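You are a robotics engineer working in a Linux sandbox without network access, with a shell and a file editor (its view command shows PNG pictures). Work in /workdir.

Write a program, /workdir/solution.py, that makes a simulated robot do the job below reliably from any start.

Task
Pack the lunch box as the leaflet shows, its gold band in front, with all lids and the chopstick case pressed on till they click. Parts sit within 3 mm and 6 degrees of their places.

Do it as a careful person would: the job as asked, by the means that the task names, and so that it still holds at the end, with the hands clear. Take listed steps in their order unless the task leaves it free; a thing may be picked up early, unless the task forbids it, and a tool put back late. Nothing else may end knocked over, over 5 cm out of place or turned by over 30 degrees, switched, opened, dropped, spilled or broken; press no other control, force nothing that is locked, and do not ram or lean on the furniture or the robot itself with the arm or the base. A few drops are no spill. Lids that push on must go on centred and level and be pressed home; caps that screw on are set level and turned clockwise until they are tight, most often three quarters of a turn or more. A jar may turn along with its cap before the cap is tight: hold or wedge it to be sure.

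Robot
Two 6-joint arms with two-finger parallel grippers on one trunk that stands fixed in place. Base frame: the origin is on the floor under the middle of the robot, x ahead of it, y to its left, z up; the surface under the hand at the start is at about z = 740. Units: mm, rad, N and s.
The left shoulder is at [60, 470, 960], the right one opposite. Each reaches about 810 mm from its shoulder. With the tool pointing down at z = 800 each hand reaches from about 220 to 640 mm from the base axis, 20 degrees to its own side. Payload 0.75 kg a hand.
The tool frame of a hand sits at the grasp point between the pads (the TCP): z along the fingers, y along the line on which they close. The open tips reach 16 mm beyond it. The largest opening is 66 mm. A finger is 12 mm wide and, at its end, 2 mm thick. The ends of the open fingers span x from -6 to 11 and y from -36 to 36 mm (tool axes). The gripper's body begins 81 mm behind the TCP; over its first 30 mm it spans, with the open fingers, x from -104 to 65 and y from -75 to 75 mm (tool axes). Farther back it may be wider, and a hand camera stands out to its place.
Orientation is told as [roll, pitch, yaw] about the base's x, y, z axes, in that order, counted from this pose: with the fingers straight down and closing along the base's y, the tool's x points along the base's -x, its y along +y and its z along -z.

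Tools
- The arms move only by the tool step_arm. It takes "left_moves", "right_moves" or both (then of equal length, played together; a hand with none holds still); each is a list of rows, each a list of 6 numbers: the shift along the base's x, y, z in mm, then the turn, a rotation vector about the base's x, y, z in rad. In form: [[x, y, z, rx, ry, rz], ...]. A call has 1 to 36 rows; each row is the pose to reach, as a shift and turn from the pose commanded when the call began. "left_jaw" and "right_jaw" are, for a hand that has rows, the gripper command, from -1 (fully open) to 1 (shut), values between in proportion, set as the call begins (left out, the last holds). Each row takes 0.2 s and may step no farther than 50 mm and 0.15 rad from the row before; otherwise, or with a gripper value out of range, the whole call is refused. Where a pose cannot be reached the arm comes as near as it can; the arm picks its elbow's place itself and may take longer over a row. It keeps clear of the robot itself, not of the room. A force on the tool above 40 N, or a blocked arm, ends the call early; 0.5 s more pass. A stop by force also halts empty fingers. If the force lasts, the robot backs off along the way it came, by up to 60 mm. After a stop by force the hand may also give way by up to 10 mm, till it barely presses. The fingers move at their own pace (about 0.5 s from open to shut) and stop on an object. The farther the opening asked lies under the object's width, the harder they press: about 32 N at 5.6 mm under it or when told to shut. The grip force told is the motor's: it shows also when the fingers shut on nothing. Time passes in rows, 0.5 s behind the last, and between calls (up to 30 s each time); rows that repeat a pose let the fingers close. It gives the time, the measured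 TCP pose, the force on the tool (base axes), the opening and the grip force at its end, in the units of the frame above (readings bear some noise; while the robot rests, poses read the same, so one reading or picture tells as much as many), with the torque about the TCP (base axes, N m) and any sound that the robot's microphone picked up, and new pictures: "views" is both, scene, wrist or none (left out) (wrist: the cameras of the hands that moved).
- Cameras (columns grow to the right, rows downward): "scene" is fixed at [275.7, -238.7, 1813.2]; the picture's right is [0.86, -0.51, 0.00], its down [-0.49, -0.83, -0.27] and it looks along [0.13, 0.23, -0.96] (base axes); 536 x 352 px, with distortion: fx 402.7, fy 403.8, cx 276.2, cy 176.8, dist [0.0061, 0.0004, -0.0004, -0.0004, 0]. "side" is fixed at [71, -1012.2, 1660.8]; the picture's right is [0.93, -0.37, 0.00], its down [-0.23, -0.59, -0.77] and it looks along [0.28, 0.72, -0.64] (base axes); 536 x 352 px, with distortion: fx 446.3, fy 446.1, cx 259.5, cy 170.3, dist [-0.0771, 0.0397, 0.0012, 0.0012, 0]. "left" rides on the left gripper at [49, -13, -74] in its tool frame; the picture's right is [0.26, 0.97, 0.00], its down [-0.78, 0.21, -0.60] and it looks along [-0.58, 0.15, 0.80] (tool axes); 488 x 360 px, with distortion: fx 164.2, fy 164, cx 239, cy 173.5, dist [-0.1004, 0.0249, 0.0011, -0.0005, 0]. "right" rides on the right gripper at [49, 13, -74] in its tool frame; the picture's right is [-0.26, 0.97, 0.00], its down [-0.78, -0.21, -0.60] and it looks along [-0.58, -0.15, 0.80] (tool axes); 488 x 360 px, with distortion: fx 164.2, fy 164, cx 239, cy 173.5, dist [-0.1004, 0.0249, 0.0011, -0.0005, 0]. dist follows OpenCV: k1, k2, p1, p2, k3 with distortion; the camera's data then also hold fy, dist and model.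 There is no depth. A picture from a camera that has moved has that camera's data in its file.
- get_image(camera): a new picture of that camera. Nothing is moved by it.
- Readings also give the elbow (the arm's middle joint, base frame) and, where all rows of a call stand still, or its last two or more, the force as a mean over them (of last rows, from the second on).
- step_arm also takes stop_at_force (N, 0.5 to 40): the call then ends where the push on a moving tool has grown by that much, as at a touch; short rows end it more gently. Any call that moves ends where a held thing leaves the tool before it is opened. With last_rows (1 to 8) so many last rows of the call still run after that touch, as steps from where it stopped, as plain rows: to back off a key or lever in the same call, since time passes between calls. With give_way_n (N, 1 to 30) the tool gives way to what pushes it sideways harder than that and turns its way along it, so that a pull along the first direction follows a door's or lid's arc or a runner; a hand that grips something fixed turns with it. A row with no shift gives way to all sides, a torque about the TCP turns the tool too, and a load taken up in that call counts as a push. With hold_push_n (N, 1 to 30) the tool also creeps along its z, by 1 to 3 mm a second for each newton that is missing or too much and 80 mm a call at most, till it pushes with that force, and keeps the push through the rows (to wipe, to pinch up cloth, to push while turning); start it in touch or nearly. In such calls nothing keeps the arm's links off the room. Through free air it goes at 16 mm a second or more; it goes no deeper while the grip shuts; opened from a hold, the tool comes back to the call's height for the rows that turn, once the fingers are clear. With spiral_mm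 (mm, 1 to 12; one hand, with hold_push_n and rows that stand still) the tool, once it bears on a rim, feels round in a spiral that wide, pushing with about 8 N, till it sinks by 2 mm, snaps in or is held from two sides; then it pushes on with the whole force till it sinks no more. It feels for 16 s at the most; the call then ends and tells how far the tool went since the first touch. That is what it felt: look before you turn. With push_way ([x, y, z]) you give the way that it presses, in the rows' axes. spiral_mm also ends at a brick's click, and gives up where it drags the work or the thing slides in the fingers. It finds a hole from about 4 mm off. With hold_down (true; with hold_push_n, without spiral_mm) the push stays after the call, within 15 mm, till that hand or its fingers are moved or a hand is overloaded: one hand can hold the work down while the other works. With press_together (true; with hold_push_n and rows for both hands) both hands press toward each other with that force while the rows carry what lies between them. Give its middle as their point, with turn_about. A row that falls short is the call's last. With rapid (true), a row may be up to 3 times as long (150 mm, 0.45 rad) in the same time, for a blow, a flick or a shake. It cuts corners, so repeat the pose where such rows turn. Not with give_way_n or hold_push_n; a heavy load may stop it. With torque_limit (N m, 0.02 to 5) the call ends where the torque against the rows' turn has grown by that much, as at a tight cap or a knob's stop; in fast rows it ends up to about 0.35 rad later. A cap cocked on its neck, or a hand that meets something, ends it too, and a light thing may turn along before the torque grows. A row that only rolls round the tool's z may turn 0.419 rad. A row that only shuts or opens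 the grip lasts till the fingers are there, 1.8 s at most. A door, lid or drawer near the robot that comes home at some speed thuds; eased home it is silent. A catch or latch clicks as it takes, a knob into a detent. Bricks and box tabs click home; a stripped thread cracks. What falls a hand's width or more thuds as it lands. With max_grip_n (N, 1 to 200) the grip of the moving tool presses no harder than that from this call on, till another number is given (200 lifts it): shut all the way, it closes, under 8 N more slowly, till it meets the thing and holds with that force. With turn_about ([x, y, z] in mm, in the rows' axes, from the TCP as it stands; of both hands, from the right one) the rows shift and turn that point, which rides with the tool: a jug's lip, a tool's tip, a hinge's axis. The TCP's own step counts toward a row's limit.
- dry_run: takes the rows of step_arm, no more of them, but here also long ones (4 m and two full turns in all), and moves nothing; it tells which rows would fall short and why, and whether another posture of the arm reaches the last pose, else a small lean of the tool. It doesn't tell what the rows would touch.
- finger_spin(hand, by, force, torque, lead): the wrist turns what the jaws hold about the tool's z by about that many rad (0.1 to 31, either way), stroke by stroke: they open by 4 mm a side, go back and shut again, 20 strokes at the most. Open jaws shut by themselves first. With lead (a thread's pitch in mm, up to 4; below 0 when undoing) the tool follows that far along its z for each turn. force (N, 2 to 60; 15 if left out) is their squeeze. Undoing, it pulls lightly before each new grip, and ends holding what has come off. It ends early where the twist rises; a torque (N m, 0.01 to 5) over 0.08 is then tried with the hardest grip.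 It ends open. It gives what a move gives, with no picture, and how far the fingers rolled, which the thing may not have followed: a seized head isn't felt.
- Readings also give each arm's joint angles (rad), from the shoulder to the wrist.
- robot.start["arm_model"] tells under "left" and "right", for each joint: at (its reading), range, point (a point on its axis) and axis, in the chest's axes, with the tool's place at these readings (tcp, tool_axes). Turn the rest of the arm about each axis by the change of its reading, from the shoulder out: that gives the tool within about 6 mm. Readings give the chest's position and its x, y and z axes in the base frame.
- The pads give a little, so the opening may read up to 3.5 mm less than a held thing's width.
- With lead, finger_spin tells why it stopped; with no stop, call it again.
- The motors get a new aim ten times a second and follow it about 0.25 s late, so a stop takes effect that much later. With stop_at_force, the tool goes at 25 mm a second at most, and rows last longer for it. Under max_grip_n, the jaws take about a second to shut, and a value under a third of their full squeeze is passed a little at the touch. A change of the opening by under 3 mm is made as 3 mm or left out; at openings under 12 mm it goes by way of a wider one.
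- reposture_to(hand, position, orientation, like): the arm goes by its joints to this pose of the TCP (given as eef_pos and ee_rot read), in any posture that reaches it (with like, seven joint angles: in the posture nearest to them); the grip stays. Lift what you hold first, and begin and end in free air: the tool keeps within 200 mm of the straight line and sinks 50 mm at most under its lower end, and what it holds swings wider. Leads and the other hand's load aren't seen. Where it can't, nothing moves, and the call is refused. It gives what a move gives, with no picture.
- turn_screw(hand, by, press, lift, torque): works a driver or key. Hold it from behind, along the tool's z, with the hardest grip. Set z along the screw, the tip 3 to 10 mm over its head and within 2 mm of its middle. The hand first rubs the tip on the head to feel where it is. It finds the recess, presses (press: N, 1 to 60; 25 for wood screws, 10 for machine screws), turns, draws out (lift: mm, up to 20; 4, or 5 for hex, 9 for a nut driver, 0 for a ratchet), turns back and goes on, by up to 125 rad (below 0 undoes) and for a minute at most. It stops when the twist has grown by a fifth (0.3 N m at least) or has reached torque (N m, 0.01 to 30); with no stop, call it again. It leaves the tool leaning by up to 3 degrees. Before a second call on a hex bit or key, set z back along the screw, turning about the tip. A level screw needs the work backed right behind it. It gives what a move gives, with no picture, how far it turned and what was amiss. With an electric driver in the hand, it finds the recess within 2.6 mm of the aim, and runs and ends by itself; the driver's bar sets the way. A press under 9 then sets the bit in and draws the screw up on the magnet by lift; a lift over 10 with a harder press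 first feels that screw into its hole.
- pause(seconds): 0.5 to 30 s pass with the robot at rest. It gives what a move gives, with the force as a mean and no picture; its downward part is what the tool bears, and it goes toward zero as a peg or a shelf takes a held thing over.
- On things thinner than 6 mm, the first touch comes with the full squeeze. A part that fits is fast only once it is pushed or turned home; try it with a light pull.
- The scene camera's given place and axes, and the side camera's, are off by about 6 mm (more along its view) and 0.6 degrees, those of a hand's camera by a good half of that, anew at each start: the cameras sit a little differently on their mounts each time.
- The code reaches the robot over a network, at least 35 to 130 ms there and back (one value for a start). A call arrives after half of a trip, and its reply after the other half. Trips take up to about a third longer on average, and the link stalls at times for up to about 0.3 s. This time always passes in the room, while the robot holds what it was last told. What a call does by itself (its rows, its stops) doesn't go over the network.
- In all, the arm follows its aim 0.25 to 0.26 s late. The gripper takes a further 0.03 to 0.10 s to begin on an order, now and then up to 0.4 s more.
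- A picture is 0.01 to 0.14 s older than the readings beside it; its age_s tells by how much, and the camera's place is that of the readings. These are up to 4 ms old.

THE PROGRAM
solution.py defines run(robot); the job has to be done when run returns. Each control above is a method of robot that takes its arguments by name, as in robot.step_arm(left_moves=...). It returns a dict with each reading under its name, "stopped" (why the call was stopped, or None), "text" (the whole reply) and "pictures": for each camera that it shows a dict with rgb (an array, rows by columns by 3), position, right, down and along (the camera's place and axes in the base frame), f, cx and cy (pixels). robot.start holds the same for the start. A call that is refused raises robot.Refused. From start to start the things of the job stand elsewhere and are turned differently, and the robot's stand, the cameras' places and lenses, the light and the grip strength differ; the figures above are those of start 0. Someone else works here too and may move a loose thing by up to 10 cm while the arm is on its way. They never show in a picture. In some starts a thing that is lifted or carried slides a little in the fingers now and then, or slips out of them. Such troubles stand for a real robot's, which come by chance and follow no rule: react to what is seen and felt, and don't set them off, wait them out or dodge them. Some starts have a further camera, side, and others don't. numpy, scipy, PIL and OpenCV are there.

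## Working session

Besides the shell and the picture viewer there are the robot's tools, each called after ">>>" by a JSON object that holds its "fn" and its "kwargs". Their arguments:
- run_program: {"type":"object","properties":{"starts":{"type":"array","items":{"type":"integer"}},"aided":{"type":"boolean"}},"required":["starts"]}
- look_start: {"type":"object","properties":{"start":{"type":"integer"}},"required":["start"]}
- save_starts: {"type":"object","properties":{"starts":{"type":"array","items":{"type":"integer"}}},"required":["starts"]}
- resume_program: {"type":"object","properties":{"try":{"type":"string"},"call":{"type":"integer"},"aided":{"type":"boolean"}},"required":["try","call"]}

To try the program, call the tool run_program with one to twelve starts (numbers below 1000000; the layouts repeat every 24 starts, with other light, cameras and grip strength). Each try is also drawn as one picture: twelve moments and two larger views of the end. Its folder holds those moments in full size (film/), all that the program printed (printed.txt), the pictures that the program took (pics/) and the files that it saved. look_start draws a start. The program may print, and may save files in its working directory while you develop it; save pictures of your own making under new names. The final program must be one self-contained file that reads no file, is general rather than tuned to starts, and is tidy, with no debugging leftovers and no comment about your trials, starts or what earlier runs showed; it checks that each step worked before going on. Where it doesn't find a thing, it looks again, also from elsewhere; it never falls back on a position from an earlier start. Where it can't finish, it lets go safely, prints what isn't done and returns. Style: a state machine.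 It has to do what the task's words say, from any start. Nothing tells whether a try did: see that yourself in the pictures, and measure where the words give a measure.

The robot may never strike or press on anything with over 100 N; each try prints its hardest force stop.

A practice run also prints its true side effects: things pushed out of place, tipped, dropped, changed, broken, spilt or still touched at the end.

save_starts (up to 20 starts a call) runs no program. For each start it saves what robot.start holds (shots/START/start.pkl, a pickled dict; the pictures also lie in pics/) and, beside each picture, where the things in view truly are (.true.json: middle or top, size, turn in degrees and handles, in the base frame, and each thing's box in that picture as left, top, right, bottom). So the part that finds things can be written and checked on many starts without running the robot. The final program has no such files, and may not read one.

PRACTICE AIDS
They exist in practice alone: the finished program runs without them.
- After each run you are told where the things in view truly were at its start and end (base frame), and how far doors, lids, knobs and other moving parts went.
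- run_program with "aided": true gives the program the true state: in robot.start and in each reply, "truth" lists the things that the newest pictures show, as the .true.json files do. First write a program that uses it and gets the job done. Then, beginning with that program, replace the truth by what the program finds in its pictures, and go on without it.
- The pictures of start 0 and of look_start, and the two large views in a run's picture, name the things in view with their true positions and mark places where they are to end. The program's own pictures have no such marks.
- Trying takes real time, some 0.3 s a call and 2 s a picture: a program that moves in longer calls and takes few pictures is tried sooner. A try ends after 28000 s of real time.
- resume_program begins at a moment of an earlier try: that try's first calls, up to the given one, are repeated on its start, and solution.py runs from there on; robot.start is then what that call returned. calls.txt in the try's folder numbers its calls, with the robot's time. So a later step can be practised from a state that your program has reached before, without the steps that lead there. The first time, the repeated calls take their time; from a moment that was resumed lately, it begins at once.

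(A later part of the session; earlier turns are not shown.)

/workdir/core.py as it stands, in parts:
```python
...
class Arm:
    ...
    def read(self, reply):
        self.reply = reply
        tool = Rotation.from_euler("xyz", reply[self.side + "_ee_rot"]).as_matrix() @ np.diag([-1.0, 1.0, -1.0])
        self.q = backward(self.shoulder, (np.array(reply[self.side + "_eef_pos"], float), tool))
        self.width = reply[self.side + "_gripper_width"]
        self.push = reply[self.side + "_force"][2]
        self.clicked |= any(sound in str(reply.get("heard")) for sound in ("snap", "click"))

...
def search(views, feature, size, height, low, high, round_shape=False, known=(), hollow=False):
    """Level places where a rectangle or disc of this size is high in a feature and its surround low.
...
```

```bash
cd /workdir/runs; for r in 066_start324 066_start325 066_start331 066_start327; do echo == $r; awk '/STATE cap/,/PLACED cup lid/' $r/dbg.txt | grep -v "box \(left\|right\)\|spots\|part cup" | cut -c1-170; done
```

```text
== 066_start324
[880 1522s] STATE cap cup lid
[881 1524s]   nudge [0.1 0.4 0. ] 8.8 3.9
[882 1525s]   sink 1.5 [-0.8  0.6 -1.3] [-0.3, 0.4, 3.0] 46.4
[883 1526s]   sink 3.0 [-1.4 -0.  -4.1] [-2.2, -2.7, 2.8] 46.4
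[884 1527s]   sink 4.5 [-0.7  1.1 -5.4] [-1.2, -1.6, 2.7] 46.4
[884 1527s] down [-0.9  0.1  3.6 -0.2  0.4 -0.2] 2.7
[884 1527s]   nudge [ 0.4  0.2 -0. ] 3.6 2.7
[884 1527s] STATE release cup lid
[888 1534s] STATE press cup lid
[897 1549s]   nudge [0.6 0.1 0.1] 6.8 4.0
[898 1550s]   sink 1.5 [-1.6  0.  -1.2] [-0.4, -0.1, 2.0] 0.0
[899 1551s]   sink 3.0 [ 0.  -2.2 -3.9] [-1.7, -2.8, 2.4] 0.0
[900 1552s]   sink 4.5 [-1.   0.4 -4. ] [-0.4, 0.8, 2.6] 0.0
[901 1553s]   sink 6.0 [-0.8  0.9 -5.7] [-0.1, 0.7, 4.8] 0.0
[902 1554s]   sink 7.5 [-0.4  1.1 -5.8] [-0.2, 0.0, 7.5] 0.0
[902 1554s] contact [-0.4  1.   0.2] 7.5
[903 1555s]   sink 1.5 [-2.   0.4  1.6] [-1.1, -0.8, 10.1] 0.0
[904 1556s]   sink 3.0 [-2.   0.6  1.6] [0.2, -0.4, 10.4] 0.0
[905 1557s]   sink 4.5 [-2.1  0.4  1.6] [-2.3, -2.6, 10.4] 0.0
[906 1558s]   sink 6.0 [-2.1  0.3  1.5] [1.3, 2.6, 13.5] 0.0
[907 1559s]   sink 7.5 [-2.   0.1  1.4] [-0.7, -1.6, 13.3] 0.0
[908 1560s]   sink 9.0 [-1.9 -0.   1.2] [2.3, 5.3, 16.3] 0.0
[909 1561s]   sink 10.5 [-1.9 -0.2  1.2] [-2.4, -3.1, 17.2] 0.0
[910 1562s]   sink 12.0 [-1.8 -0.3  1.1] [1.5, 2.3, 19.1] 0.0
[911 1563s] KEY heard snap
[911 1563s]   sink 13.5 [-2. -0.  0.] [-1.6, -0.4, 20.4] 0.0
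[911 1563s] pressed [-0.3  0.5 -1.4] 20.4
[914 1568s] STATE inspect cup lid
[919 1576s] PLACED cup lid [0.4 0.5 0. ] 0.0 True None
[947 1620s] STATE cap cup lid
[948 1622s]   nudge [ 0.5 -0.7  0. ] 10.4 3.9
[949 1624s]   nudge [ 0.6 -0.5 -0.2] 10.2 3.8
[950 1624s]   nudge [-0.1  0.2  0.1] 8.9 2.0
[951 1626s]   sink 1.5 [-0.9  0.6 -1.4] [1.8, 1.0, 3.6] 46.5
[952 1626s]   sink 3.0 [-1.   0.5 -3.1] [-0.2, -0.1, 3.5] 46.5
[953 1628s]   sink 4.5 [-0.7  0.5 -4.1] [0.4, 0.5, 3.8] 46.5
[954 1628s]   sink 6.0 [-0.9  0.2 -5.5] [0.3, 1.0, 4.1] 46.5
[954 1628s] down [-1.  -0.9  3.5 -0.9 -0.1 -0.2] 4.1
[954 1628s]   nudge [0.9 0.6 0. ] 3.5 4.1
[955 1630s]   nudge [ 0.7  0.9 -0. ] 2.7 3.1
[956 1630s]   nudge [0.1 0.2 0. ] 1.7 3.5
[956 1630s] STATE release cup lid
[957 1632s] KEY heard snap
[960 1637s] STATE press cup lid
[969 1652s]   nudge [ 1.9 -1.2 -0. ] 6.2 3.5
[970 1653s]   nudge [ 1.5 -0.2 -0.2] 5.9 3.6
[971 1654s]   nudge [ 1.5 -0.1 -0.2] 5.8 2.4
[972 1655s]   nudge [-0.1  1.8  0.5] 5.4 1.9
[973 1656s]   nudge [-0.5  0.4  0.5] 5.1 1.2
[974 1657s]   sink 1.5 [-2.4  0.3 -1.9] [-0.8, -2.0, 2.5] 0.0
[975 1658s]   sink 3.0 [-2.6  0.  -2.8] [0.0, -1.3, 3.3] 0.0
[976 1659s]   sink 4.5 [-2.9 -0.1 -4. ] [-1.3, -2.1, 3.3] 0.0
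[977 1660s]   sink 6.0 [-2.9 -0.1 -4.3] [-1.9, -2.5, 5.7] 0.0
[978 1661s]   sink 7.5 [-2.6 -0.1 -4.4] [-4.4, -4.0, 7.1] 0.0
[978 1661s] contact [-0.3  0.2  1.6] 7.1
[979 1662s]   sink 1.5 [-1.9  1.   2.8] [-0.2, 2.7, 11.4] 0.0
[980 1663s]   sink 3.0 [-1.7  1.1  2.8] [1.0, 2.2, 11.4] 0.0
[981 1664s]   sink 4.5 [-1.7  1.1  2.8] [-2.2, -1.9, 12.8] 0.0
[982 1665s]   sink 6.0 [-1.6  1.2  2.7] [-0.5, 1.0, 16.1] 0.0
[983 1666s]   sink 7.5 [-1.7  1.1  2.7] [-0.6, 0.1, 17.1] 0.0
[984 1667s]   sink 9.0 [-1.7  1.1  2.7] [-1.0, -1.1, 17.8] 0.0
[985 1668s]   sink 10.5 [-1.7  1.1  2.7] [-0.5, -2.7, 19.9] 0.0
[986 1669s]   sink 12.0 [-1.8  1.   2.6] [-1.5, -1.4, 22.3] 0.0
[987 1670s]   sink 13.0 [-1.9  1.   2.6] [2.6, 2.3, 22.8] 0.0
[988 1671s]   sink 14.0 [-1.8  1.   2.5] [2.2, 0.9, 26.2] 0.0
[988 1671s] pressed [0.1 0.1 1. ] 26.2
[991 1676s] STATE inspect cup lid
[996 1684s] PLACED cup lid [-0.1 -0.2  0. ] 0.0 True None
== 066_start325
[860 1471s] STATE cap cup lid
[861 1474s]   nudge [ 1.3 -1.1  0. ] 8.3 3.6
[862 1474s]   nudge [ 0.8  0.6 -0.4] 6.4 2.0
[863 1476s]   nudge [ 0.9  0.8 -0.4] 6.2 2.7
[864 1476s]   nudge [-0.   0.1  0.3] 5.9 3.0
[865 1478s]   sink 1.5 [-0.6 -0.8 -4. ] [-2.4, -6.0, 2.7] 46.8
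[866 1479s]   sink 3.0 [-0.7 -1.4 -6.9] [-5.2, -10.9, 2.4] 46.8
[866 1479s] down [-0.3 -1.3  2.1 -1.   0.1 -0.6] 2.4
[866 1479s]   nudge [0.5 1.1 0. ] 2.1 2.4
[867 1480s]   nudge [ 0.6 -0.4  0.1] 1.9 3.9
[868 1481s]   nudge [ 0.5 -0.5 -0.1] 1.9 3.7
[869 1482s]   nudge [ 0.5 -0.6 -0.1] 1.9 5.0
[869 1482s] STATE release cup lid
[870 1483s] KEY heard snap
[873 1488s] STATE press cup lid
[879 1497s]   nudge [ 0.5  0.  -0.2] 6.2 3.2
[880 1498s]   sink 1.5 [ 0.3  0.6 -1.9] [1.2, 1.4, 3.4] 0.0
[881 1499s]   sink 3.0 [ 0.3  0.  -3.8] [-0.2, -0.4, 5.1] 0.0
[882 1500s]   sink 4.5 [ 0.3  0.1 -3.9] [-2.3, -6.8, 7.6] 0.0
[883 1501s]   sink 6.0 [ 0.5  0.6 -3.9] [-2.0, -3.4, 10.1] 0.0
[883 1501s] contact [-0.3 -0.   2.1] 10.1
[884 1502s]   sink 1.5 [0.5 0.5 2.1] [0.1, -0.2, 12.7] 0.0
[885 1503s]   sink 3.0 [0.4 0.8 1.8] [-0.1, -0.7, 12.6] 0.0
[886 1504s]   sink 4.5 [0.4 1.  1.8] [-1.7, -4.7, 12.7] 0.0
[887 1505s]   sink 6.0 [0.3 0.8 1.8] [-2.3, -6.2, 11.1] 0.0
[888 1506s]   sink 7.5 [0.3 0.7 1.8] [0.5, 1.5, 13.2] 0.0
[889 1507s]   sink 9.0 [0.1 0.6 1.7] [-1.0, 0.5, 13.0] 0.0
[890 1508s]   sink 10.5 [0.1 0.5 1.7] [0.7, -0.2, 15.6] 0.0
[891 1509s]   sink 12.0 [0.2 0.5 1.7] [-2.5, -5.6, 16.4] 0.0
[892 1510s]   sink 13.5 [0.2 0.5 1.6] [2.2, 7.4, 17.9] 0.0
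[893 1511s]   sink 15.0 [0.  0.3 1.5] [3.7, 8.0, 19.1] 0.0
[894 1512s]   sink 16.5 [0.1 0.3 1.4] [2.7, 8.3, 20.5] 0.0
[895 1513s]   sink 17.5 [0.3 0.1 1.6] [2.1, 7.9, 20.3] 0.0
[896 1514s]   sink 18.5 [ 0.3 -0.1  1.7] [-1.4, 0.2, 20.4] 0.0
[897 1515s]   sink 19.5 [ 0.3 -0.2  1.7] [0.4, 0.9, 21.8] 0.0
[898 1516s]   sink 20.5 [ 0.3 -0.2  1.6] [1.7, 7.2, 24.7] 0.0
[899 1517s]   sink 21.5 [ 0.4 -0.3  1.6] [2.6, 6.2, 24.9] 0.0
[900 1518s]   sink 22.5 [ 0.4 -0.2  1.6] [2.2, 4.8, 26.9] 0.0
[901 1519s]   sink 23.5 [0.6 0.  1.4] [0.5, 4.0, 29.5] 0.0
[901 1519s] pressed [-0.  -0.   1.4] 29.5
[904 1525s] STATE inspect cup lid
[909 1532s] PLACED cup lid [-1.3  0.5  0. ] 0.3 True None
[1080 1818s] STATE cap cup lid
[1081 1820s]   nudge [ 1.4 -0.9 -0. ] 10.1 2.8
[1082 1821s]   nudge [ 1.5 -0.7 -0.1] 9.8 2.7
[1083 1822s]   nudge [ 0.9  0.2 -0.4] 8.9 2.9
[1084 1823s]   nudge [0.2 0.8 0.3] 8.4 3.4
[1085 1824s]   nudge [0.2 1.  0.3] 8.2 2.6
[1086 1826s]   nudge [-0.1  0.9  0.2] 6.8 2.1
[1087 1826s]   nudge [-0.1  1.   0.2] 6.7 1.3
[1088 1828s]   sink 1.5 [-3.1 -2.1 -3.4] [-2.6, -5.3, 2.7] 46.3
[1089 1828s]   sink 3.0 [-1.7  0.3 -3.9] [-0.8, -0.5, 3.2] 46.3
[1090 1830s]   sink 4.5 [-2.  -0.  -5.6] [0.5, 0.6, 3.3] 46.3
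[1090 1830s] down [ 0.5  1.5  3.4  0.7 -0.8 -0.4] 3.3
[1090 1830s]   nudge [-0.5 -2.9 -0. ] 3.4 3.3
[1091 1831s]   nudge [ 0.4 -1.4 -0. ] 2.5 2.4
[1092 1832s]   nudge [ 0.4 -1.4 -0. ] 2.4 1.4
[1093 1833s]   nudge [0.1 0.5 0. ] 2.4 2.3
[1093 1833s] STATE release cup lid
[1097 1840s] STATE press cup lid
[1105 1860s]   nudge [ 0.4 -1.1 -0.2] 6.0 4.4
[1106 1861s]   nudge [ 0.7 -0.3 -0.2] 5.0 3.5
[1107 1862s]   sink 1.5 [-0.3  1.  -1.8] [0.9, 0.8, 3.2] 0.0
[1108 1863s]   sink 3.0 [-0.2  1.  -2.8] [0.5, 0.8, 3.6] 0.0
[1109 1864s]   sink 4.5 [-0.8 -0.4 -5.5] [-1.8, -5.4, 3.0] 0.0
[1110 1865s]   sink 6.0 [-0.8 -0.3 -5.6] [-3.0, -8.0, 6.6] 0.0
[1111 1866s]   sink 7.5 [-0.1  1.  -6.1] [1.3, 4.5, 10.8] 0.0
[1111 1866s] contact [ 0.3  0.3 -0.1] 10.8
[1112 1867s]   sink 1.5 [-0.4  0.5  1.4] [0.0, -0.3, 9.2] 0.0
[1113 1868s]   sink 3.0 [-0.5  0.5  1.4] [0.8, 2.4, 10.0] 0.0
[1114 1869s]   sink 4.5 [-0.5  0.6  1.4] [0.7, -0.6, 10.8] 0.0
[1115 1870s]   sink 6.0 [-0.6  0.4  1.4] [-0.7, -0.3, 10.3] 0.0
[1116 1871s]   sink 7.5 [-0.7  0.3  1.4] [-0.9, -2.1, 12.9] 0.0
[1117 1872s]   sink 9.0 [-0.8  0.2  1.2] [-1.9, -5.0, 15.1] 0.0
[1118 1873s]   sink 10.5 [-0.9  0.2  1.2] [0.7, 0.3, 17.6] 0.0
[1119 1874s]   sink 12.0 [-0.9  0.3  1.1] [0.8, 1.4, 18.7] 0.0
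[1120 1875s] KEY heard snap
[1120 1875s]   sink 13.5 [-1.1  0.2  0.3] [1.0, 1.8, 20.9] 0.0
[1120 1875s] pressed [-0.4  0.1 -1.2] 20.9
[1123 1881s] STATE inspect cup lid
[1128 1888s] PLACED cup lid [-1.1  0.4  0. ] 180.0 True None
== 066_start331
[915 1523s] STATE cap cup lid
[916 1525s]   nudge [0.9 0.2 0. ] 8.8 3.7
[917 1526s]   nudge [ 0.8  0.7 -0. ] 7.8 4.1
[918 1527s]   nudge [0.9 0.8 0. ] 7.6 3.2
[919 1528s]   nudge [0.3 1.1 0.1] 7.3 3.3
[920 1529s]   nudge [-0.2 -1.   0.3] 6.8 3.3
[921 1530s]   nudge [-0.3 -1.2  0.3] 6.6 2.5
[922 1531s]   nudge [-0.2 -1.1  0.3] 6.4 0.9
[923 1532s]   sink 1.5 [-1.1 -0.2 -2.8] [1.9, 2.1, 2.5] 46.7
[924 1533s]   sink 3.0 [-1.2 -0.3 -3.1] [-0.5, 1.5, 4.0] 46.7
[925 1534s]   sink 4.5 [-2.5 -2.4 -7.6] [-5.2, -9.2, 1.9] 46.7
[925 1534s] down [-1.7 -1.6  1.4 -0.9  0.5 -0.2] 1.9
[925 1534s]   nudge [1.4 2.4 0. ] 1.4 1.9
[926 1535s]   nudge [0.2 1.  0.4] 1.4 2.3
[927 1536s]   nudge [0.2 0.9 0.4] 1.3 1.9
[928 1537s]   nudge [-0.1 -0.4 -0.3] 1.0 2.8
[928 1537s] STATE release cup lid
[929 1538s] KEY heard snap
[932 1543s] STATE press cup lid
[939 1553s]   nudge [0.6 0.5 0. ] 5.0 3.3
[940 1554s]   sink 1.5 [-0.5  0.  -2.3] [-0.2, -0.5, 2.9] 0.0
[941 1555s]   sink 3.0 [-0.6  0.  -3.6] [0.9, -0.1, 3.6] 0.0
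[942 1556s]   sink 4.5 [-0.3  0.  -4.4] [1.1, 0.1, 4.1] 0.0
[943 1557s]   sink 6.0 [-0.3  0.2 -4.5] [-0.3, -1.1, 6.6] 0.0
[944 1558s]   sink 7.5 [-0.3  0.6 -4.4] [1.0, 2.7, 10.3] 0.0
[944 1558s] contact [-0.3  0.4  1.6] 10.3
[945 1559s]   sink 1.5 [-0.1  0.7  3.1] [3.6, 4.8, 11.9] 0.0
[946 1560s]   sink 3.0 [-0.1  0.7  3.2] [0.1, 0.3, 11.4] 0.0
[947 1561s]   sink 4.5 [-0.3  0.6  3.2] [-0.3, 0.6, 10.8] 0.0
[948 1562s]   sink 6.0 [-0.4  0.5  3.1] [5.1, 5.7, 11.3] 0.0
[949 1563s]   sink 7.5 [-0.6  0.2  3.1] [-0.4, 1.0, 14.3] 0.0
[950 1564s]   sink 9.0 [-0.6  0.1  3.1] [0.0, 0.2, 14.4] 0.0
[951 1565s]   sink 10.5 [-0.7 -0.1  3. ] [3.6, 5.9, 16.7] 0.0
[952 1566s]   sink 12.0 [-0.8 -0.3  3. ] [-1.4, -1.3, 16.2] 0.0
[953 1567s]   sink 13.5 [-0.8 -0.3  3. ] [0.0, -0.4, 18.0] 0.0
[954 1568s]   sink 15.0 [-0.7 -0.3  2.9] [-4.4, -7.0, 22.1] 0.0
[955 1569s]   sink 16.0 [-0.7 -0.3  2.9] [-4.8, -6.1, 21.6] 0.0
[956 1570s]   sink 17.0 [-0.5 -0.1  2.8] [1.0, 3.1, 23.7] 0.0
[957 1570s]   sink 18.0 [-0.4 -0.   2.8] [-0.1, 1.3, 25.6] 0.0
[958 1572s]   sink 19.0 [-0.1  0.5  2.5] [3.3, 4.6, 28.4] 0.0
[958 1572s] pressed [0.1 0.5 1. ] 28.4
[961 1577s] STATE inspect cup lid
[966 1584s] PLACED cup lid [-0.9  0.8  0. ] 0.2 True None
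[993 1625s] STATE cap cup lid
[994 1627s]   nudge [ 1.   0.2 -0. ] 8.9 2.3
[995 1628s]   nudge [ 1.3  0.4 -0.7] 7.5 2.6
[996 1629s]   nudge [0.5 0.2 0.3] 6.7 2.8
[997 1630s]   sink 1.5 [-1.6 -0.2 -2.5] [1.0, 0.1, 4.3] 46.7
[998 1631s]   sink 3.0 [-1.7 -0.2 -3.9] [-2.6, -2.2, 3.7] 46.7
[999 1632s]   sink 4.5 [-2.1 -0.6 -5.4] [-1.2, -1.8, 3.6] 46.7
[999 1632s] down [-0.6 -0.2  3.6 -0.3 -0.2 -0.5] 3.6
[999 1632s]   nudge [-0.2 -2.  -0. ] 3.6 3.6
[1000 1633s]   nudge [-0.2 -2.   0. ] 3.5 4.1
[1001 1634s]   nudge [-0.5 -0.7 -0. ] 2.9 3.3
[1002 1635s]   nudge [-0.5 -0.6 -0. ] 2.8 3.0
[1002 1635s] STATE release cup lid
[1006 1641s] STATE press cup lid
[1013 1652s]   nudge [ 0.5 -0.3 -0.2] 7.5 3.0
[1014 1652s]   sink 1.5 [-1.8 -0.7 -1.7] [-0.6, -1.9, 1.9] 0.0
[1015 1654s]   sink 3.0 [-1.7 -0.3 -3. ] [-1.6, -2.3, 3.2] 0.0
[1016 1654s]   sink 4.5 [ 0.3  1.1 -4.9] [0.6, 1.9, 2.7] 0.0
[1017 1655s]   sink 6.0 [ 0.6  1.4 -5.1] [0.9, 1.4, 2.8] 0.0
[1018 1656s]   sink 7.5 [ 0.7  1.6 -5.5] [2.2, 1.7, 4.2] 0.0
[1019 1657s]   sink 9.0 [ 0.5  1.3 -6. ] [-3.1, -4.2, 5.3] 0.0
[1020 1658s]   sink 10.5 [ 0.5  1.2 -6.2] [0.2, -0.3, 8.4] 0.0
[1020 1658s] contact [ 0.3  0.2 -0.2] 8.4
[1021 1659s]   sink 1.5 [-0.4  1.4  4.3] [0.0, -2.1, 7.8] 0.0
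[1022 1660s]   sink 3.0 [-0.7  1.3  4.3] [-1.5, -3.8, 11.9] 0.0
[1023 1661s]   sink 4.5 [-0.7  1.3  4.2] [-0.2, 0.5, 11.2] 0.0
[1024 1662s]   sink 6.0 [-0.7  1.3  4.2] [3.4, 4.3, 15.6] 0.0
[1025 1663s]   sink 7.5 [-0.6  1.3  4.1] [1.9, 2.6, 16.8] 0.0
[1026 1664s]   sink 9.0 [-0.5  1.4  3.9] [-0.9, -1.6, 17.9] 0.0
[1027 1665s]   sink 10.5 [-0.6  1.4  4. ] [-1.6, -1.8, 17.4] 0.0
[1028 1666s]   sink 12.0 [-0.6  1.4  4. ] [1.1, 1.5, 19.9] 0.0
[1029 1667s] KEY heard snap
[1029 1667s]   sink 13.5 [-0.4  1.7  3.1] [-2.8, -3.8, 20.1] 0.0
[1029 1667s] pressed [-0.1 -0.  -1.4] 20.1
[1032 1672s] STATE inspect cup lid
[1037 1680s] PLACED cup lid [-1.  -0.3  0. ] 0.1 True None
== 066_start327
[893 1513s] STATE cap cup lid
[894 1515s]   nudge [0.5 0.7 0. ] 9.0 3.5
[895 1516s]   nudge [0.6 0.9 0. ] 8.8 3.5
[896 1517s]   nudge [-0.1 -0.6  0. ] 8.0 3.0
[897 1518s]   nudge [ 0.1 -0.2  0. ] 7.5 2.6
[898 1519s]   sink 1.5 [-1.5 -0.9 -1.9] [1.1, 0.5, 4.1] 46.8
[899 1520s]   sink 3.0 [-1.5 -0.5 -3.6] [0.2, -1.1, 4.6] 46.8
[900 1521s]   sink 4.5 [-1.4 -0.6 -4.1] [0.8, -0.1, 4.3] 46.8
[901 1522s]   sink 6.0 [-1.7 -1.4 -6.8] [-2.2, -3.1, 3.3] 46.8
[901 1522s] down [-0.3 -0.5  2.2 -0.1 -0.3 -0.8] 3.3
[901 1522s]   nudge [ 0.4 -1.3  0. ] 2.2 3.3
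[902 1523s]   nudge [ 0.5 -1.1  0.2] 2.0 2.8
[903 1524s]   nudge [ 0.6 -1.   0.2] 1.9 4.0
[904 1525s]   nudge [ 0.4 -0.8 -0.3] 1.5 2.6
[904 1525s] STATE release cup lid
[908 1531s] STATE press cup lid
[914 1540s]   nudge [-0.  -0.2 -0.1] 6.4 3.6
[915 1541s]   sink 1.5 [ 0.5 -0.1 -1.7] [1.7, 1.0, 2.5] 0.0
[916 1542s]   sink 3.0 [-1.1 -0.4 -4.1] [-1.4, -2.0, 2.3] 0.0
[917 1543s]   sink 4.5 [-0.1  1.4 -4.2] [0.7, 1.3, 3.4] 0.0
[918 1544s]   sink 6.0 [-0.   0.8 -5.6] [-0.6, 1.3, 4.3] 0.0
[919 1545s]   sink 7.5 [ 0.3  1.1 -5.8] [-0.6, -1.2, 9.1] 0.0
[919 1545s] contact [-0.7  0.1  0.2] 9.1
[920 1546s]   sink 1.5 [-1.5  0.7  1.9] [0.3, 0.2, 11.3] 0.0
[921 1547s]   sink 3.0 [-1.5  0.8  1.8] [-2.8, -3.2, 10.0] 0.0
[922 1548s]   sink 4.5 [-1.3  1.   1.6] [1.1, 5.4, 14.4] 0.0
[923 1550s]   sink 6.0 [-1.3  1.   1.6] [1.1, 2.7, 14.4] 0.0
[924 1550s]   sink 7.5 [-1.3  0.9  1.6] [2.2, 5.7, 16.1] 0.0
[925 1552s]   sink 9.0 [-1.3  0.7  1.6] [0.0, 1.5, 16.1] 0.0
[926 1553s]   sink 10.5 [-1.3  0.4  1.5] [1.9, 5.2, 19.0] 0.0
[927 1554s] KEY heard snap
[927 1554s]   sink 12.0 [-2.   0.2  0.4] [1.8, 1.9, 16.8] 0.0
[927 1554s] pressed [-0.9  0.1 -1.1] 16.8
[930 1559s] STATE inspect cup lid
[935 1566s] PLACED cup lid [-0.4  1.   0. ] 0.5 True None
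[964 1615s] STATE cap cup lid
[965 1617s]   nudge [-0.4  0.   0. ] 9.2 4.0
[966 1618s]   sink 1.5 [-0.1  0.2 -1. ] [1.4, 1.9, 3.4] 46.3
[967 1619s]   sink 3.0 [-0.3 -0.1 -2.8] [0.7, 0.7, 3.5] 46.3
[968 1620s]   sink 4.5 [-0.7 -0.4 -5. ] [0.0, -2.2, 3.1] 46.3
[968 1620s] down [-0.6 -1.3  4.  -0.7 -0.3 -0.6] 3.1
[968 1620s]   nudge [ 1.4  1.8 -0. ] 4.0 3.1
[969 1621s]   nudge [ 0.6  0.3 -0.1] 3.7 4.1
[970 1622s]   nudge [ 0.7  0.3 -0.1] 3.6 2.4
[971 1623s]   nudge [ 0.7  0.3 -0.1] 3.5 3.2
[971 1623s] STATE release cup lid
[975 1630s] STATE press cup lid
[981 1639s]   nudge [ 0.6 -1.   0.2] 7.3 2.5
[982 1640s]   nudge [ 1.3  0.7 -0. ] 5.8 3.3
[983 1641s]   nudge [ 1.4  1.  -0. ] 5.3 2.8
[984 1642s]   nudge [-0.1  0.8 -0.1] 5.0 2.9
[985 1643s]   nudge [-0.1  0.8 -0.1] 4.9 2.8
[986 1644s]   nudge [-0.9  0.2  0.4] 4.7 2.9
[987 1646s]   nudge [ 0.1 -0.5  0.4] 4.8 2.7
[988 1646s]   sink 1.5 [-1.7 -1.3 -2.3] [-2.3, -4.2, 0.7] 0.0
[989 1648s]   sink 3.0 [-1.   0.1 -3.6] [-0.2, 0.5, 2.7] 0.0
[990 1649s]   sink 4.5 [-1.4 -0.4 -5.4] [-1.8, -2.8, 2.4] 0.0
[991 1650s]   sink 6.0 [-1.2 -0.7 -5.6] [0.1, 0.7, 4.2] 0.0
[992 1651s]   sink 7.5 [-1.  -0.4 -5.7] [-0.2, -1.9, 9.2] 0.0
[992 1651s] contact [-0.1 -0.1  0.3] 9.2
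[993 1652s]   sink 1.5 [-1.6 -0.1  1.6] [-0.1, 0.5, 11.1] 0.0
[994 1653s]   sink 3.0 [-1.5  0.2  1.4] [0.2, 1.6, 14.3] 0.0
[995 1654s]   sink 4.5 [-1.5  0.2  1.4] [-0.1, 0.2, 14.6] 0.0
[996 1655s]   sink 6.0 [-1.3  0.3  1.2] [-1.3, -1.9, 17.1] 0.0
[997 1656s]   sink 7.5 [-1.3  0.3  1.2] [-0.5, -0.5, 18.5] 0.0
[998 1657s] KEY heard snap
[998 1657s]   sink 9.0 [-1.4 -0.2  0.5] [-1.3, -2.6, 17.9] 0.0
[998 1657s] pressed [ 0.2  0.1 -1. ] 17.9
[1001 1662s] STATE inspect cup lid
[1006 1670s] PLACED cup lid [ 0.5 -0.2  0. ] 0.3 True None
```

```bash
cd /workdir; cat src/b_arm.py
```

```text
# ---------------------------------------------------------------- the arms

UPPER_ARM = np.array([59.5, 0.0, 300.0])
FOREARM, HAND = 300.0, 200.0
ELBOW_OFFSET = np.arctan2(UPPER_ARM[0], UPPER_ARM[2])
MOST_REACH = 596.0                                  # shoulder to wrist, short of a straight elbow
JOINT_LOW = np.array([-2.9, -1.0, 0.3, -2.9, 0.25, -2.95])
JOINT_HIGH = np.array([2.9, 1.205, 2.6, 2.9, 2.15, 2.95])
OPEN = 66.0
MOST_PUSH = 30.0
TIP = np.array([2.5, 0.0, 16.0])                    # middle between the fingertips, tool axes
HAND_BODY = np.array(list(itertools.product((-104.0, 65.0), (-96.0, 96.0), (-81.0, -150.0))))
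TRUNK_FRONT, TRUNK_TOP = 145.0, 980.0
SWING = np.array([0.014, 0.05, 0.04, 0.025, 0.03, 0.025])       # more than friction holds each joint back


def forward(shoulder, q):
    swing = rot_z(q[0])
    fore = swing @ rot_y(q[1] + q[2])
    tool = fore @ rot_z(q[3]) @ rot_y(q[4]) @ rot_z(q[5])
    return shoulder + swing @ rot_y(q[1]) @ UPPER_ARM + FOREARM * fore[:, 2] + HAND * tool[:, 2], tool


def backward(shoulder, pose):
    """Joint angles (elbow up) for a tool pose."""
    wrist = pose[0] - HAND * pose[1][:, 2] - shoulder
    upper = length(UPPER_ARM)
    bend = np.arccos(np.clip((wrist @ wrist - upper ** 2 - FOREARM ** 2) / (2 * upper * FOREARM), -1, 1))
    swing = np.arctan2(wrist[1], wrist[0])
    lift = (np.arctan2(np.hypot(wrist[0], wrist[1]), wrist[2]) - ELBOW_OFFSET
            - np.arctan2(FOREARM * np.sin(bend), upper + FOREARM * np.cos(bend)))
    m = (rot_z(swing) @ rot_y(lift + bend + ELBOW_OFFSET)).T @ pose[1]
    return np.array([swing, lift, bend + ELBOW_OFFSET, np.arctan2(m[1, 2], m[0, 2]),
                     np.arccos(np.clip(m[2, 2], -1, 1)), np.arctan2(m[2, 1], -m[2, 0])])


class Arm:
    """One arm, moved by true poses: it makes up for its encoders' offsets and for its joints' friction."""

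    def __init__(self, robot, side):
        self.robot, self.side = robot, side
        self.sign = 1 if side == "left" else -1
        self.shoulder = np.array([60.0, 470.0 * self.sign, 960.0])
        self.base = self.shoulder, np.eye(3)        # where the shoulder truly is
        self.offset = np.zeros(6)                   # true joint angles less the read ones
        self.way = np.ones(6)                       # the way that each joint last moved
        self.trim = np.zeros((2, 6))                # learnt lag of each joint, going back and going forth
        self.doubt = np.diag([4.0, 0.006, 0.006]) ** 2      # about the shoulder's height and tilts
        self.tint = np.ones(3)                      # its camera's colour cast
        self.shut = self.clicked = False
        self.read(robot.start)
        self.aim = self.q                           # the readings that the joints were last led to
        self.command = forward(self.shoulder, self.q)
        picture = robot.start["pictures"][side]
        self.mount = compose(inverse(self.command), camera_pose(picture))

    def read(self, reply):
        self.reply = reply
        tool = Rotation.from_euler("xyz", reply[self.side + "_ee_rot"]).as_matrix() @ np.diag([-1.0, 1.0, -1.0])
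        self.q = backward(self.shoulder, (np.array(reply[self.side + "_eef_pos"], float), tool))
        self.width = reply[self.side + "_gripper_width"]
        self.push = reply[self.side + "_force"][2]
        self.clicked |= any(sound in str(reply.get("heard")) for sound in ("snap", "click"))

    @property
    def pose(self):
        return self.pose_at(self.q)

    def pose_at(self, q):
        """Where the tool truly is at these readings."""
        return compose(self.base, forward(0.0, q + self.offset))

    def joints(self, pose):
        """The readings at which the tool truly has this pose."""
        return backward(0.0, compose(inverse(self.base), pose)) - self.offset

    def margin(self, pose, twist=1.5):
        """How well a pose lies within reach, the forearm twisted no further, in about mm; below zero it does not."""
        room = MOST_REACH - length(pose[0] - HAND * pose[1][:, 2] - self.base[0])
        q = self.joints(pose)
        body = apply(forward(self.shoulder, q), HAND_BODY)
        trunk = np.maximum(body[:, 0] - TRUNK_FRONT, body[:, 2] - TRUNK_TOP).min()
        return min(room, trunk, 400 * min((q - JOINT_LOW).min(), (JOINT_HIGH - q).min(), twist - abs(q[3])))

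    def jacobian(self, q, point):
        """Step of a point that rides with the tool, and the tool's turn, for each radian of each joint."""
        def at(angles):
            return compose(self.pose_at(angles), (point, np.eye(3)))
        return np.array([difference(at(q + 1e-4 * e), at(q)) for e in np.eye(6)]).T / 1e-4

    def lag(self, q, way):
        """How far the command has to lead joints that move this way."""
        pose = forward(self.shoulder, q)
        radius = length((pose[0] - HAND * pose[1][:, 2] - self.shoulder)[:2])
        back = np.array([-0.003, -radius * 7e-5, -0.011, -0.0015, -0.0025, -0.0025])
        forth = np.array([0.003, -0.003, -0.002, 0.0015, 0.0025, 0.0025])
        return np.where(way > 0, forth + self.trim[1], back + self.trim[0])

    def send(self, commands, **options):
        """Play commanded joint angles, one row each, split up where a row would be too long."""
        poses, last = [], self.command
        for q in commands:
            pose = forward(self.shoulder, q)
            step = difference(pose, last)
            parts = int(max(length(step[:3]) / 48, length(step[3:]) / 0.14)) + 1
            poses += [nudged(last, step * (i + 1) / parts) for i in range(parts)]
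            last = pose
        while poses:
            count = len(poses) if len(poses) <= 36 else 18
            batch, poses = poses[:count], poses[count:]
            rows = [difference(pose, self.command).tolist() for pose in batch]
            self.command = batch[-1]
            reply = self.robot.step_arm(**{self.side + "_moves": rows}, **options)
            self.read(reply)
            if reply["stopped"]:
                self.command, self.aim = forward(self.shoulder, self.q), self.q
                raise Stopped(reply["stopped"])
            if any("out of reach" in key for key in reply):
                self.restart()

    def restart(self):
        """Make the commanded pose known again, where the arm stands."""
        self.way, self.aim = np.ones(6), self.q
        self.command = forward(self.shoulder, self.q + self.lag(self.q, self.way))
        angles = Rotation.from_matrix(self.command[1] @ np.diag([-1.0, 1.0, -1.0])).as_euler("xyz")
        posture = list(self.reply[self.side + "_joint angles"])
        with contextlib.suppress(self.robot.Refused):
            self.read(self.robot.reposture_to(hand=self.side, position=self.command[0].tolist(),
                                              orientation=angles.tolist(), like=posture))

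    def follow(self, goals):
        """Lead the joints through these readings, and rest at the last."""
        command, last = backward(self.shoulder, self.command), self.aim
        commands = []
        for q in goals:
            onward = (q - last) * self.way
            moving = (onward > 0) | (onward < -0.004)
            self.way = np.where(onward < -0.004, -self.way, self.way)
            command = np.where(moving, q + self.lag(q, self.way), command)
            last = np.where(moving, q, last)
            commands.append(command)
        self.aim = last
        self.send(commands + commands[-1:])

    def line(self, start, end, pace):
        """Readings along a straight line, pace mm a row; the wrist's roll goes the way that its joint allows."""
        a, b = self.joints(start), self.joints(end)
        roll = b[5] - a[5]
        step = difference((end[0], end[1] @ rot_z(-roll)), start)
        rows = int(max(length(step[:3]), 280 * length(step[3:]), 200 * abs(roll)) / pace) + 1
        path = []
        for share in np.arange(1, rows + 1) / rows:
            position, tool = nudged(start, step * share)
            path.append(self.joints((position, tool @ rot_z(roll * share))))
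        return path

    def move(self, *poses, pace=30.0):
        """Go through these poses on straight lines, and ease into the last."""
        stops = (self.pose_at(self.aim),) + poses
        path = [self.aim] + [q for a, b in zip(stops, poses) for q in self.line(a, b, pace)]
        self.follow(path[1:-1] + [path[-1] + share * (path[-2] - path[-1]) for share in (0.4, 0.1, 0.0)])

    def swing(self, pose):
        """Go to a pose joint by joint, however far the wrist has to bend for it."""
        start, step = self.aim, self.joints(pose) - self.aim
        rows = int(abs(step).max() / 0.07) + 4
        self.follow([start + step * (1 - np.cos(np.pi * row / rows)) / 2 for row in range(1, rows + 1)])

    def reach(self, pose, point):
        """Go straight to a pose nearby, wherever the fingers point, and make up for falling short."""
        self.move(pose, pace=10)
        self.follow([self.aim + self.joints(pose) - self.q] * 2)
        self.nudge(pose, point, within=0.8, tries=4, axes=pose[1])

    def settle(self, pose, point=TIP, within=0.8, tries=4):
        """Come to a pose with each joint moving as it will on the way down, till a point of the tool is in place."""
        goal = self.joints(pose)
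        down = self.joints(raised(pose, -40)) - goal
        for _ in range(tries):
            self.way, self.aim = np.where(abs(down) > 0.004, np.sign(down), 1.0), goal
            self.send([goal + self.lag(goal, self.way) - share * self.way * SWING
                       for share in (1.0, 0.7, 0.45, 0.3, 0.2, 0.1, 0.0, 0.0)])
            self.trim[(self.way > 0).astype(int), range(6)] += 0.6 * np.clip(goal - self.q, -0.01, 0.01)
            error = apply(self.pose, point) - apply(pose, point)
            if length(error[:2]) < within and abs(error[2]) < 2 * within:
                break

    def wrist_step(self, point, shift, axes=np.eye(3)):
        """The step of the wrist's joints that shifts a point of the tool along x and y and turns it about z."""
        slope = np.kron(np.eye(2), axes.T) @ self.jacobian(self.q, point)
        return np.r_[0, 0, 0, np.linalg.solve(slope[[0, 1, 5], 3:], shift)]

    def nudge(self, pose, point, within=0.6, tries=6, lever=30.0, axes=np.eye(3)):
        """Bring the tool into place across the z of these axes with the wrist alone, whose friction is least.

        What counts is a point of the tool, and what lies as far from it as lever.
        """
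        for attempt in range(tries + 1):
            shift = apply(pose, point) - apply(self.pose, point)
            error = np.r_[shift @ axes[:, :2], difference(pose, self.pose)[3:] @ axes[:, 2]]
            say('  nudge', error * [1, 1, 100], round(apply(self.pose, point)[2] - apply(pose, point)[2], 1), self.push) #dbg
            step = self.wrist_step(point, error, axes)
            self.aim = np.r_[self.aim[:3], (self.q + step)[3:]]
            if max(length(error[:2]), lever * abs(error[2])) < within or attempt == tries:
                break
            self.send([backward(self.shoulder, self.command) + step * min(0.7, 0.015 / abs(step[:5]).max())] * 2)

    def rock_down(self, depth, point, spot, sway):
        """Go down by depth while the wrist sways a point of the tool to and fro over a spot, by this vector."""
        start, step, middle = self.pose_at(self.aim), self.wrist_step(point, np.r_[sway[:2], 0]), 0.0
        for cycle in range(4):
            self.follow([self.joints(raised(start, -depth * (cycle + share) / 4))
                         + step * (middle + np.sin(2 * np.pi * share)) for share in np.arange(1, 9) / 8])
            say('  rock', round((spot - apply(self.pose, point)) @ sway / 3, 1), round(middle * 3, 1), self.push) #dbg
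            middle += np.clip(0.7 * (spot - apply(self.pose, point)) @ sway / (sway @ sway), -0.7, 0.7)

    def sink(self, depth, force, step=1.5, steady=None, way=-UP):
        """Go down this way, by depth at most, till the push has grown by force or something clicks.

        Once the tool is held up, each joint is led on by its share of a straight push, so that nothing is dragged.
        steady is a point of the tool and a spot; the wrist then steers to keep the one over the other.
        """
        start, free, clicked = self.pose_at(self.aim), self.push, self.clicked
        slope = way @ self.jacobian(self.aim, TIP)[:3]
        lead, steer = 0.0, np.zeros(6)
        while self.clicked == clicked and self.push < min(max(free, 1.5) + force, MOST_PUSH) and lead < depth + force:
            sunk = (self.pose[0] - start[0]) @ way
            if sunk > depth - step / 2:
                break
            lead += step if self.push < 20 else 1.0
            sunk = min(lead, sunk + step)
            if steady is not None:
                steer += 0.5 * self.wrist_step(steady[0], (steady[1] - apply(self.pose, steady[0])) * [1, 1, 0])
                steer = steer.clip(-0.02, 0.02)
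            push = (lead - sunk) * slope / (slope @ slope)
            self.follow([self.joints((start[0] + sunk * way, start[1])) + push + steer])
            say('  sink', round(lead, 1), self.pose[0] - start[0], self.reply[self.side + '_force'], self.width) #dbg
            free = min(free, self.push)

    def level(self, point, gap):
        """Raise and tilt the shoulder's model, given that at this point the fingertips truly lie lower by gap."""
        lever = point - self.base[0]
        slope = np.array([1.0, lever[1], -lever[0]])
        gain = self.doubt @ slope / (slope @ self.doubt @ slope + 0.2)
        self.doubt = self.doubt - np.outer(gain, slope @ self.doubt)
        self.base = nudged(self.base, np.r_[0, 0, -gain * gap, 0])

    def grip(self, width, force=200.0, rows=3):
        """Set the opening, or shut with width 0, and wait for the fingers."""
        jaw = float(np.clip(1 - width / 33.0, -1, 1))
        self.shut = width == 0
        self.send([backward(self.shoulder, self.command)] * rows, max_grip_n=force, **{self.side + "_jaw": jaw})

    def look(self):
        """A picture from this hand, at rest."""
        self.read(self.robot.pause(seconds=0.5))
        return View(self.robot.get_image(camera=self.side)["pictures"][self.side], self)
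```

```bash
cd /workdir/runs; cat > ../tmp/capz.py <<'P'
import glob,re,sys
import numpy as np
rows=[]
for f in sorted(glob.glob('/workdir/runs/*/dbg.txt')):
    n=int(f.split('/')[-2][:3])
    if n<int(sys.argv[1]): continue
    t=open(f).read()
    for m in re.finditer(r'STATE cap cup lid\n(.*?)STATE (release|try_again|recover).*?(PLACED cup lid[^\n]*|STATE search_part)',t,re.S):
        body=m.group(1); d=re.search(r'down \[(.*?)\]',body)
        if not d: continue
        dz=float(d.group(1).split()[2]); nz=re.findall(r'nudge \[.*?\] (\S+)',body[d.end():])
        early=bool(re.search(r'STATE release cup lid\n[^\n]*heard snap',m.group(0)) or 'heard snap' in body)
        rows.append((f.split('/')[-2],dz,float(nz[-1]) if nz else np.nan,early,m.group(2),m.group(3)[15:70]))
rows.sort(key=lambda r:r[2])
print(len(rows),sum(r[3] for r in rows))
for r in rows:
    if r[3] or r[2]<2.1 or r[2]>3.7 or r[4]!='release' or 'True' not in r[5]: print(*r)
a=np.array([r[1:3] for r in rows]); print(np.nanpercentile(a,[0,5,25,50,75,95,100],axis=0).T)
P
python ../tmp/capz.py 36
```

```text
65 6
059_start312 1.2 0.1 True release [-1.2 -0.1  0. ] 0.0 True None
056_start305 1.3 0.9 False release [-1.   0.2  0. ] 0.1 True None
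056_start307 1.8 0.9 False release [0.9 0.2 0. ] 0.1 True None
066_start326 2.3 1.0 False release [-1.2  0.9  0. ] 0.2 True None
066_start331 1.4 1.0 True release [-0.9  0.8  0. ] 0.2 True None
066_start332 2.2 1.0 False release [-0.3 -0.   0. ] 0.1 True None
056_start307 2.1 1.1 False release [-0.9  0.7  0. ] 0.1 True None
057_start306 1.5 1.1 False release [-0.2 -0.3  0. ] 0.1 True None
066_start335 1.8 1.1 False release [-0.9  0.7  0. ] 0.4 True None
058_start310 2.2 1.2 False release [-0.1 -0.4  0. ] 5.1 True None
059_start315 1.1 1.2 False release [ 1.2 -1.5  0. ] 0.3 True is 1.9 mm and 0 degrees off i
059_start316 3.0 1.2 False release [-1.3  0.6  0. ] 0.1 True None
059_start319 1.7 1.4 False release [-0.2  0.1  0. ] 0.4 True None
066_start335 2.8 1.4 False release [ 0.5 -0.6  0. ] 0.2 True None
059_start317 2.2 1.5 False release [ 1.  -0.9  0. ] 0.0 True None
066_start327 2.2 1.5 False release [-0.4  1.   0. ] 0.5 True None
059_start312 2.7 1.6 False release [-2.2 -1.5  0. ] 0.3 True is 2.7 mm and 0 degrees off i
059_start320 1.8 1.6 True release [-0.4 -1.1  0. ] 0.2 True None
059_start323 2.5 1.6 False release [ 0.3 -0.1  0. ] 0.1 True None
066_start328 2.6 1.6 False release [-0.6 -0.2  0. ] 0.1 True None
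056_start308 4.0 1.7 False release [-0.7  0.6  0. ] 0.1 True None
058_start310 1.7 1.7 False release [-1.2  0.4  0. ] 0.3 True None
059_start321 2.9 1.7 False release [ 0.5 -0.2  0. ] 0.2 True None
062_start313 2.5 1.7 False release [-1.4  1.1  0. ] 0.0 True is 1.8 mm and 0 degrees off i
066_start324 3.5 1.7 True release [-0.1 -0.2  0. ] 0.0 True None
057_start306 2.4 1.8 False release [ 0.1 -0.5  0. ] 0.1 True None
059_start323 2.3 1.8 False release [-0.1 -0.5  0. ] 0.2 True None
066_start325 2.1 1.9 True release [-1.3  0.5  0. ] 0.3 True None
056_start305 2.6 2.0 False release [-1.5  1.3  0. ] 0.0 True is 2.0 mm and 0 degrees off i
058_start310 3.8 2.0 False release [-0.9 -0.2  1.5] 0.1 False is not clicked home
059_start317 2.3 2.1 True release [-2.3  0.7  0. ] 0.1 True is 2.4 mm and 0 degrees off i
066_start332 3.8 3.8 False release [-2.  1.  0.] 0.1 True is 2.3 mm and 0 degrees off its 
059_start314 4.0 3.9 False release [0.8 0.5 0. ] 0.1 True None
056_start309 4.2 4.2 False release [-0.3 -0.2  0. ] 0.6 True None
[[1.1  1.42 2.3  2.8  3.6  4.   4.3 ]
 [0.1  1.   1.6  2.1  2.8  3.6  4.2 ]]
```

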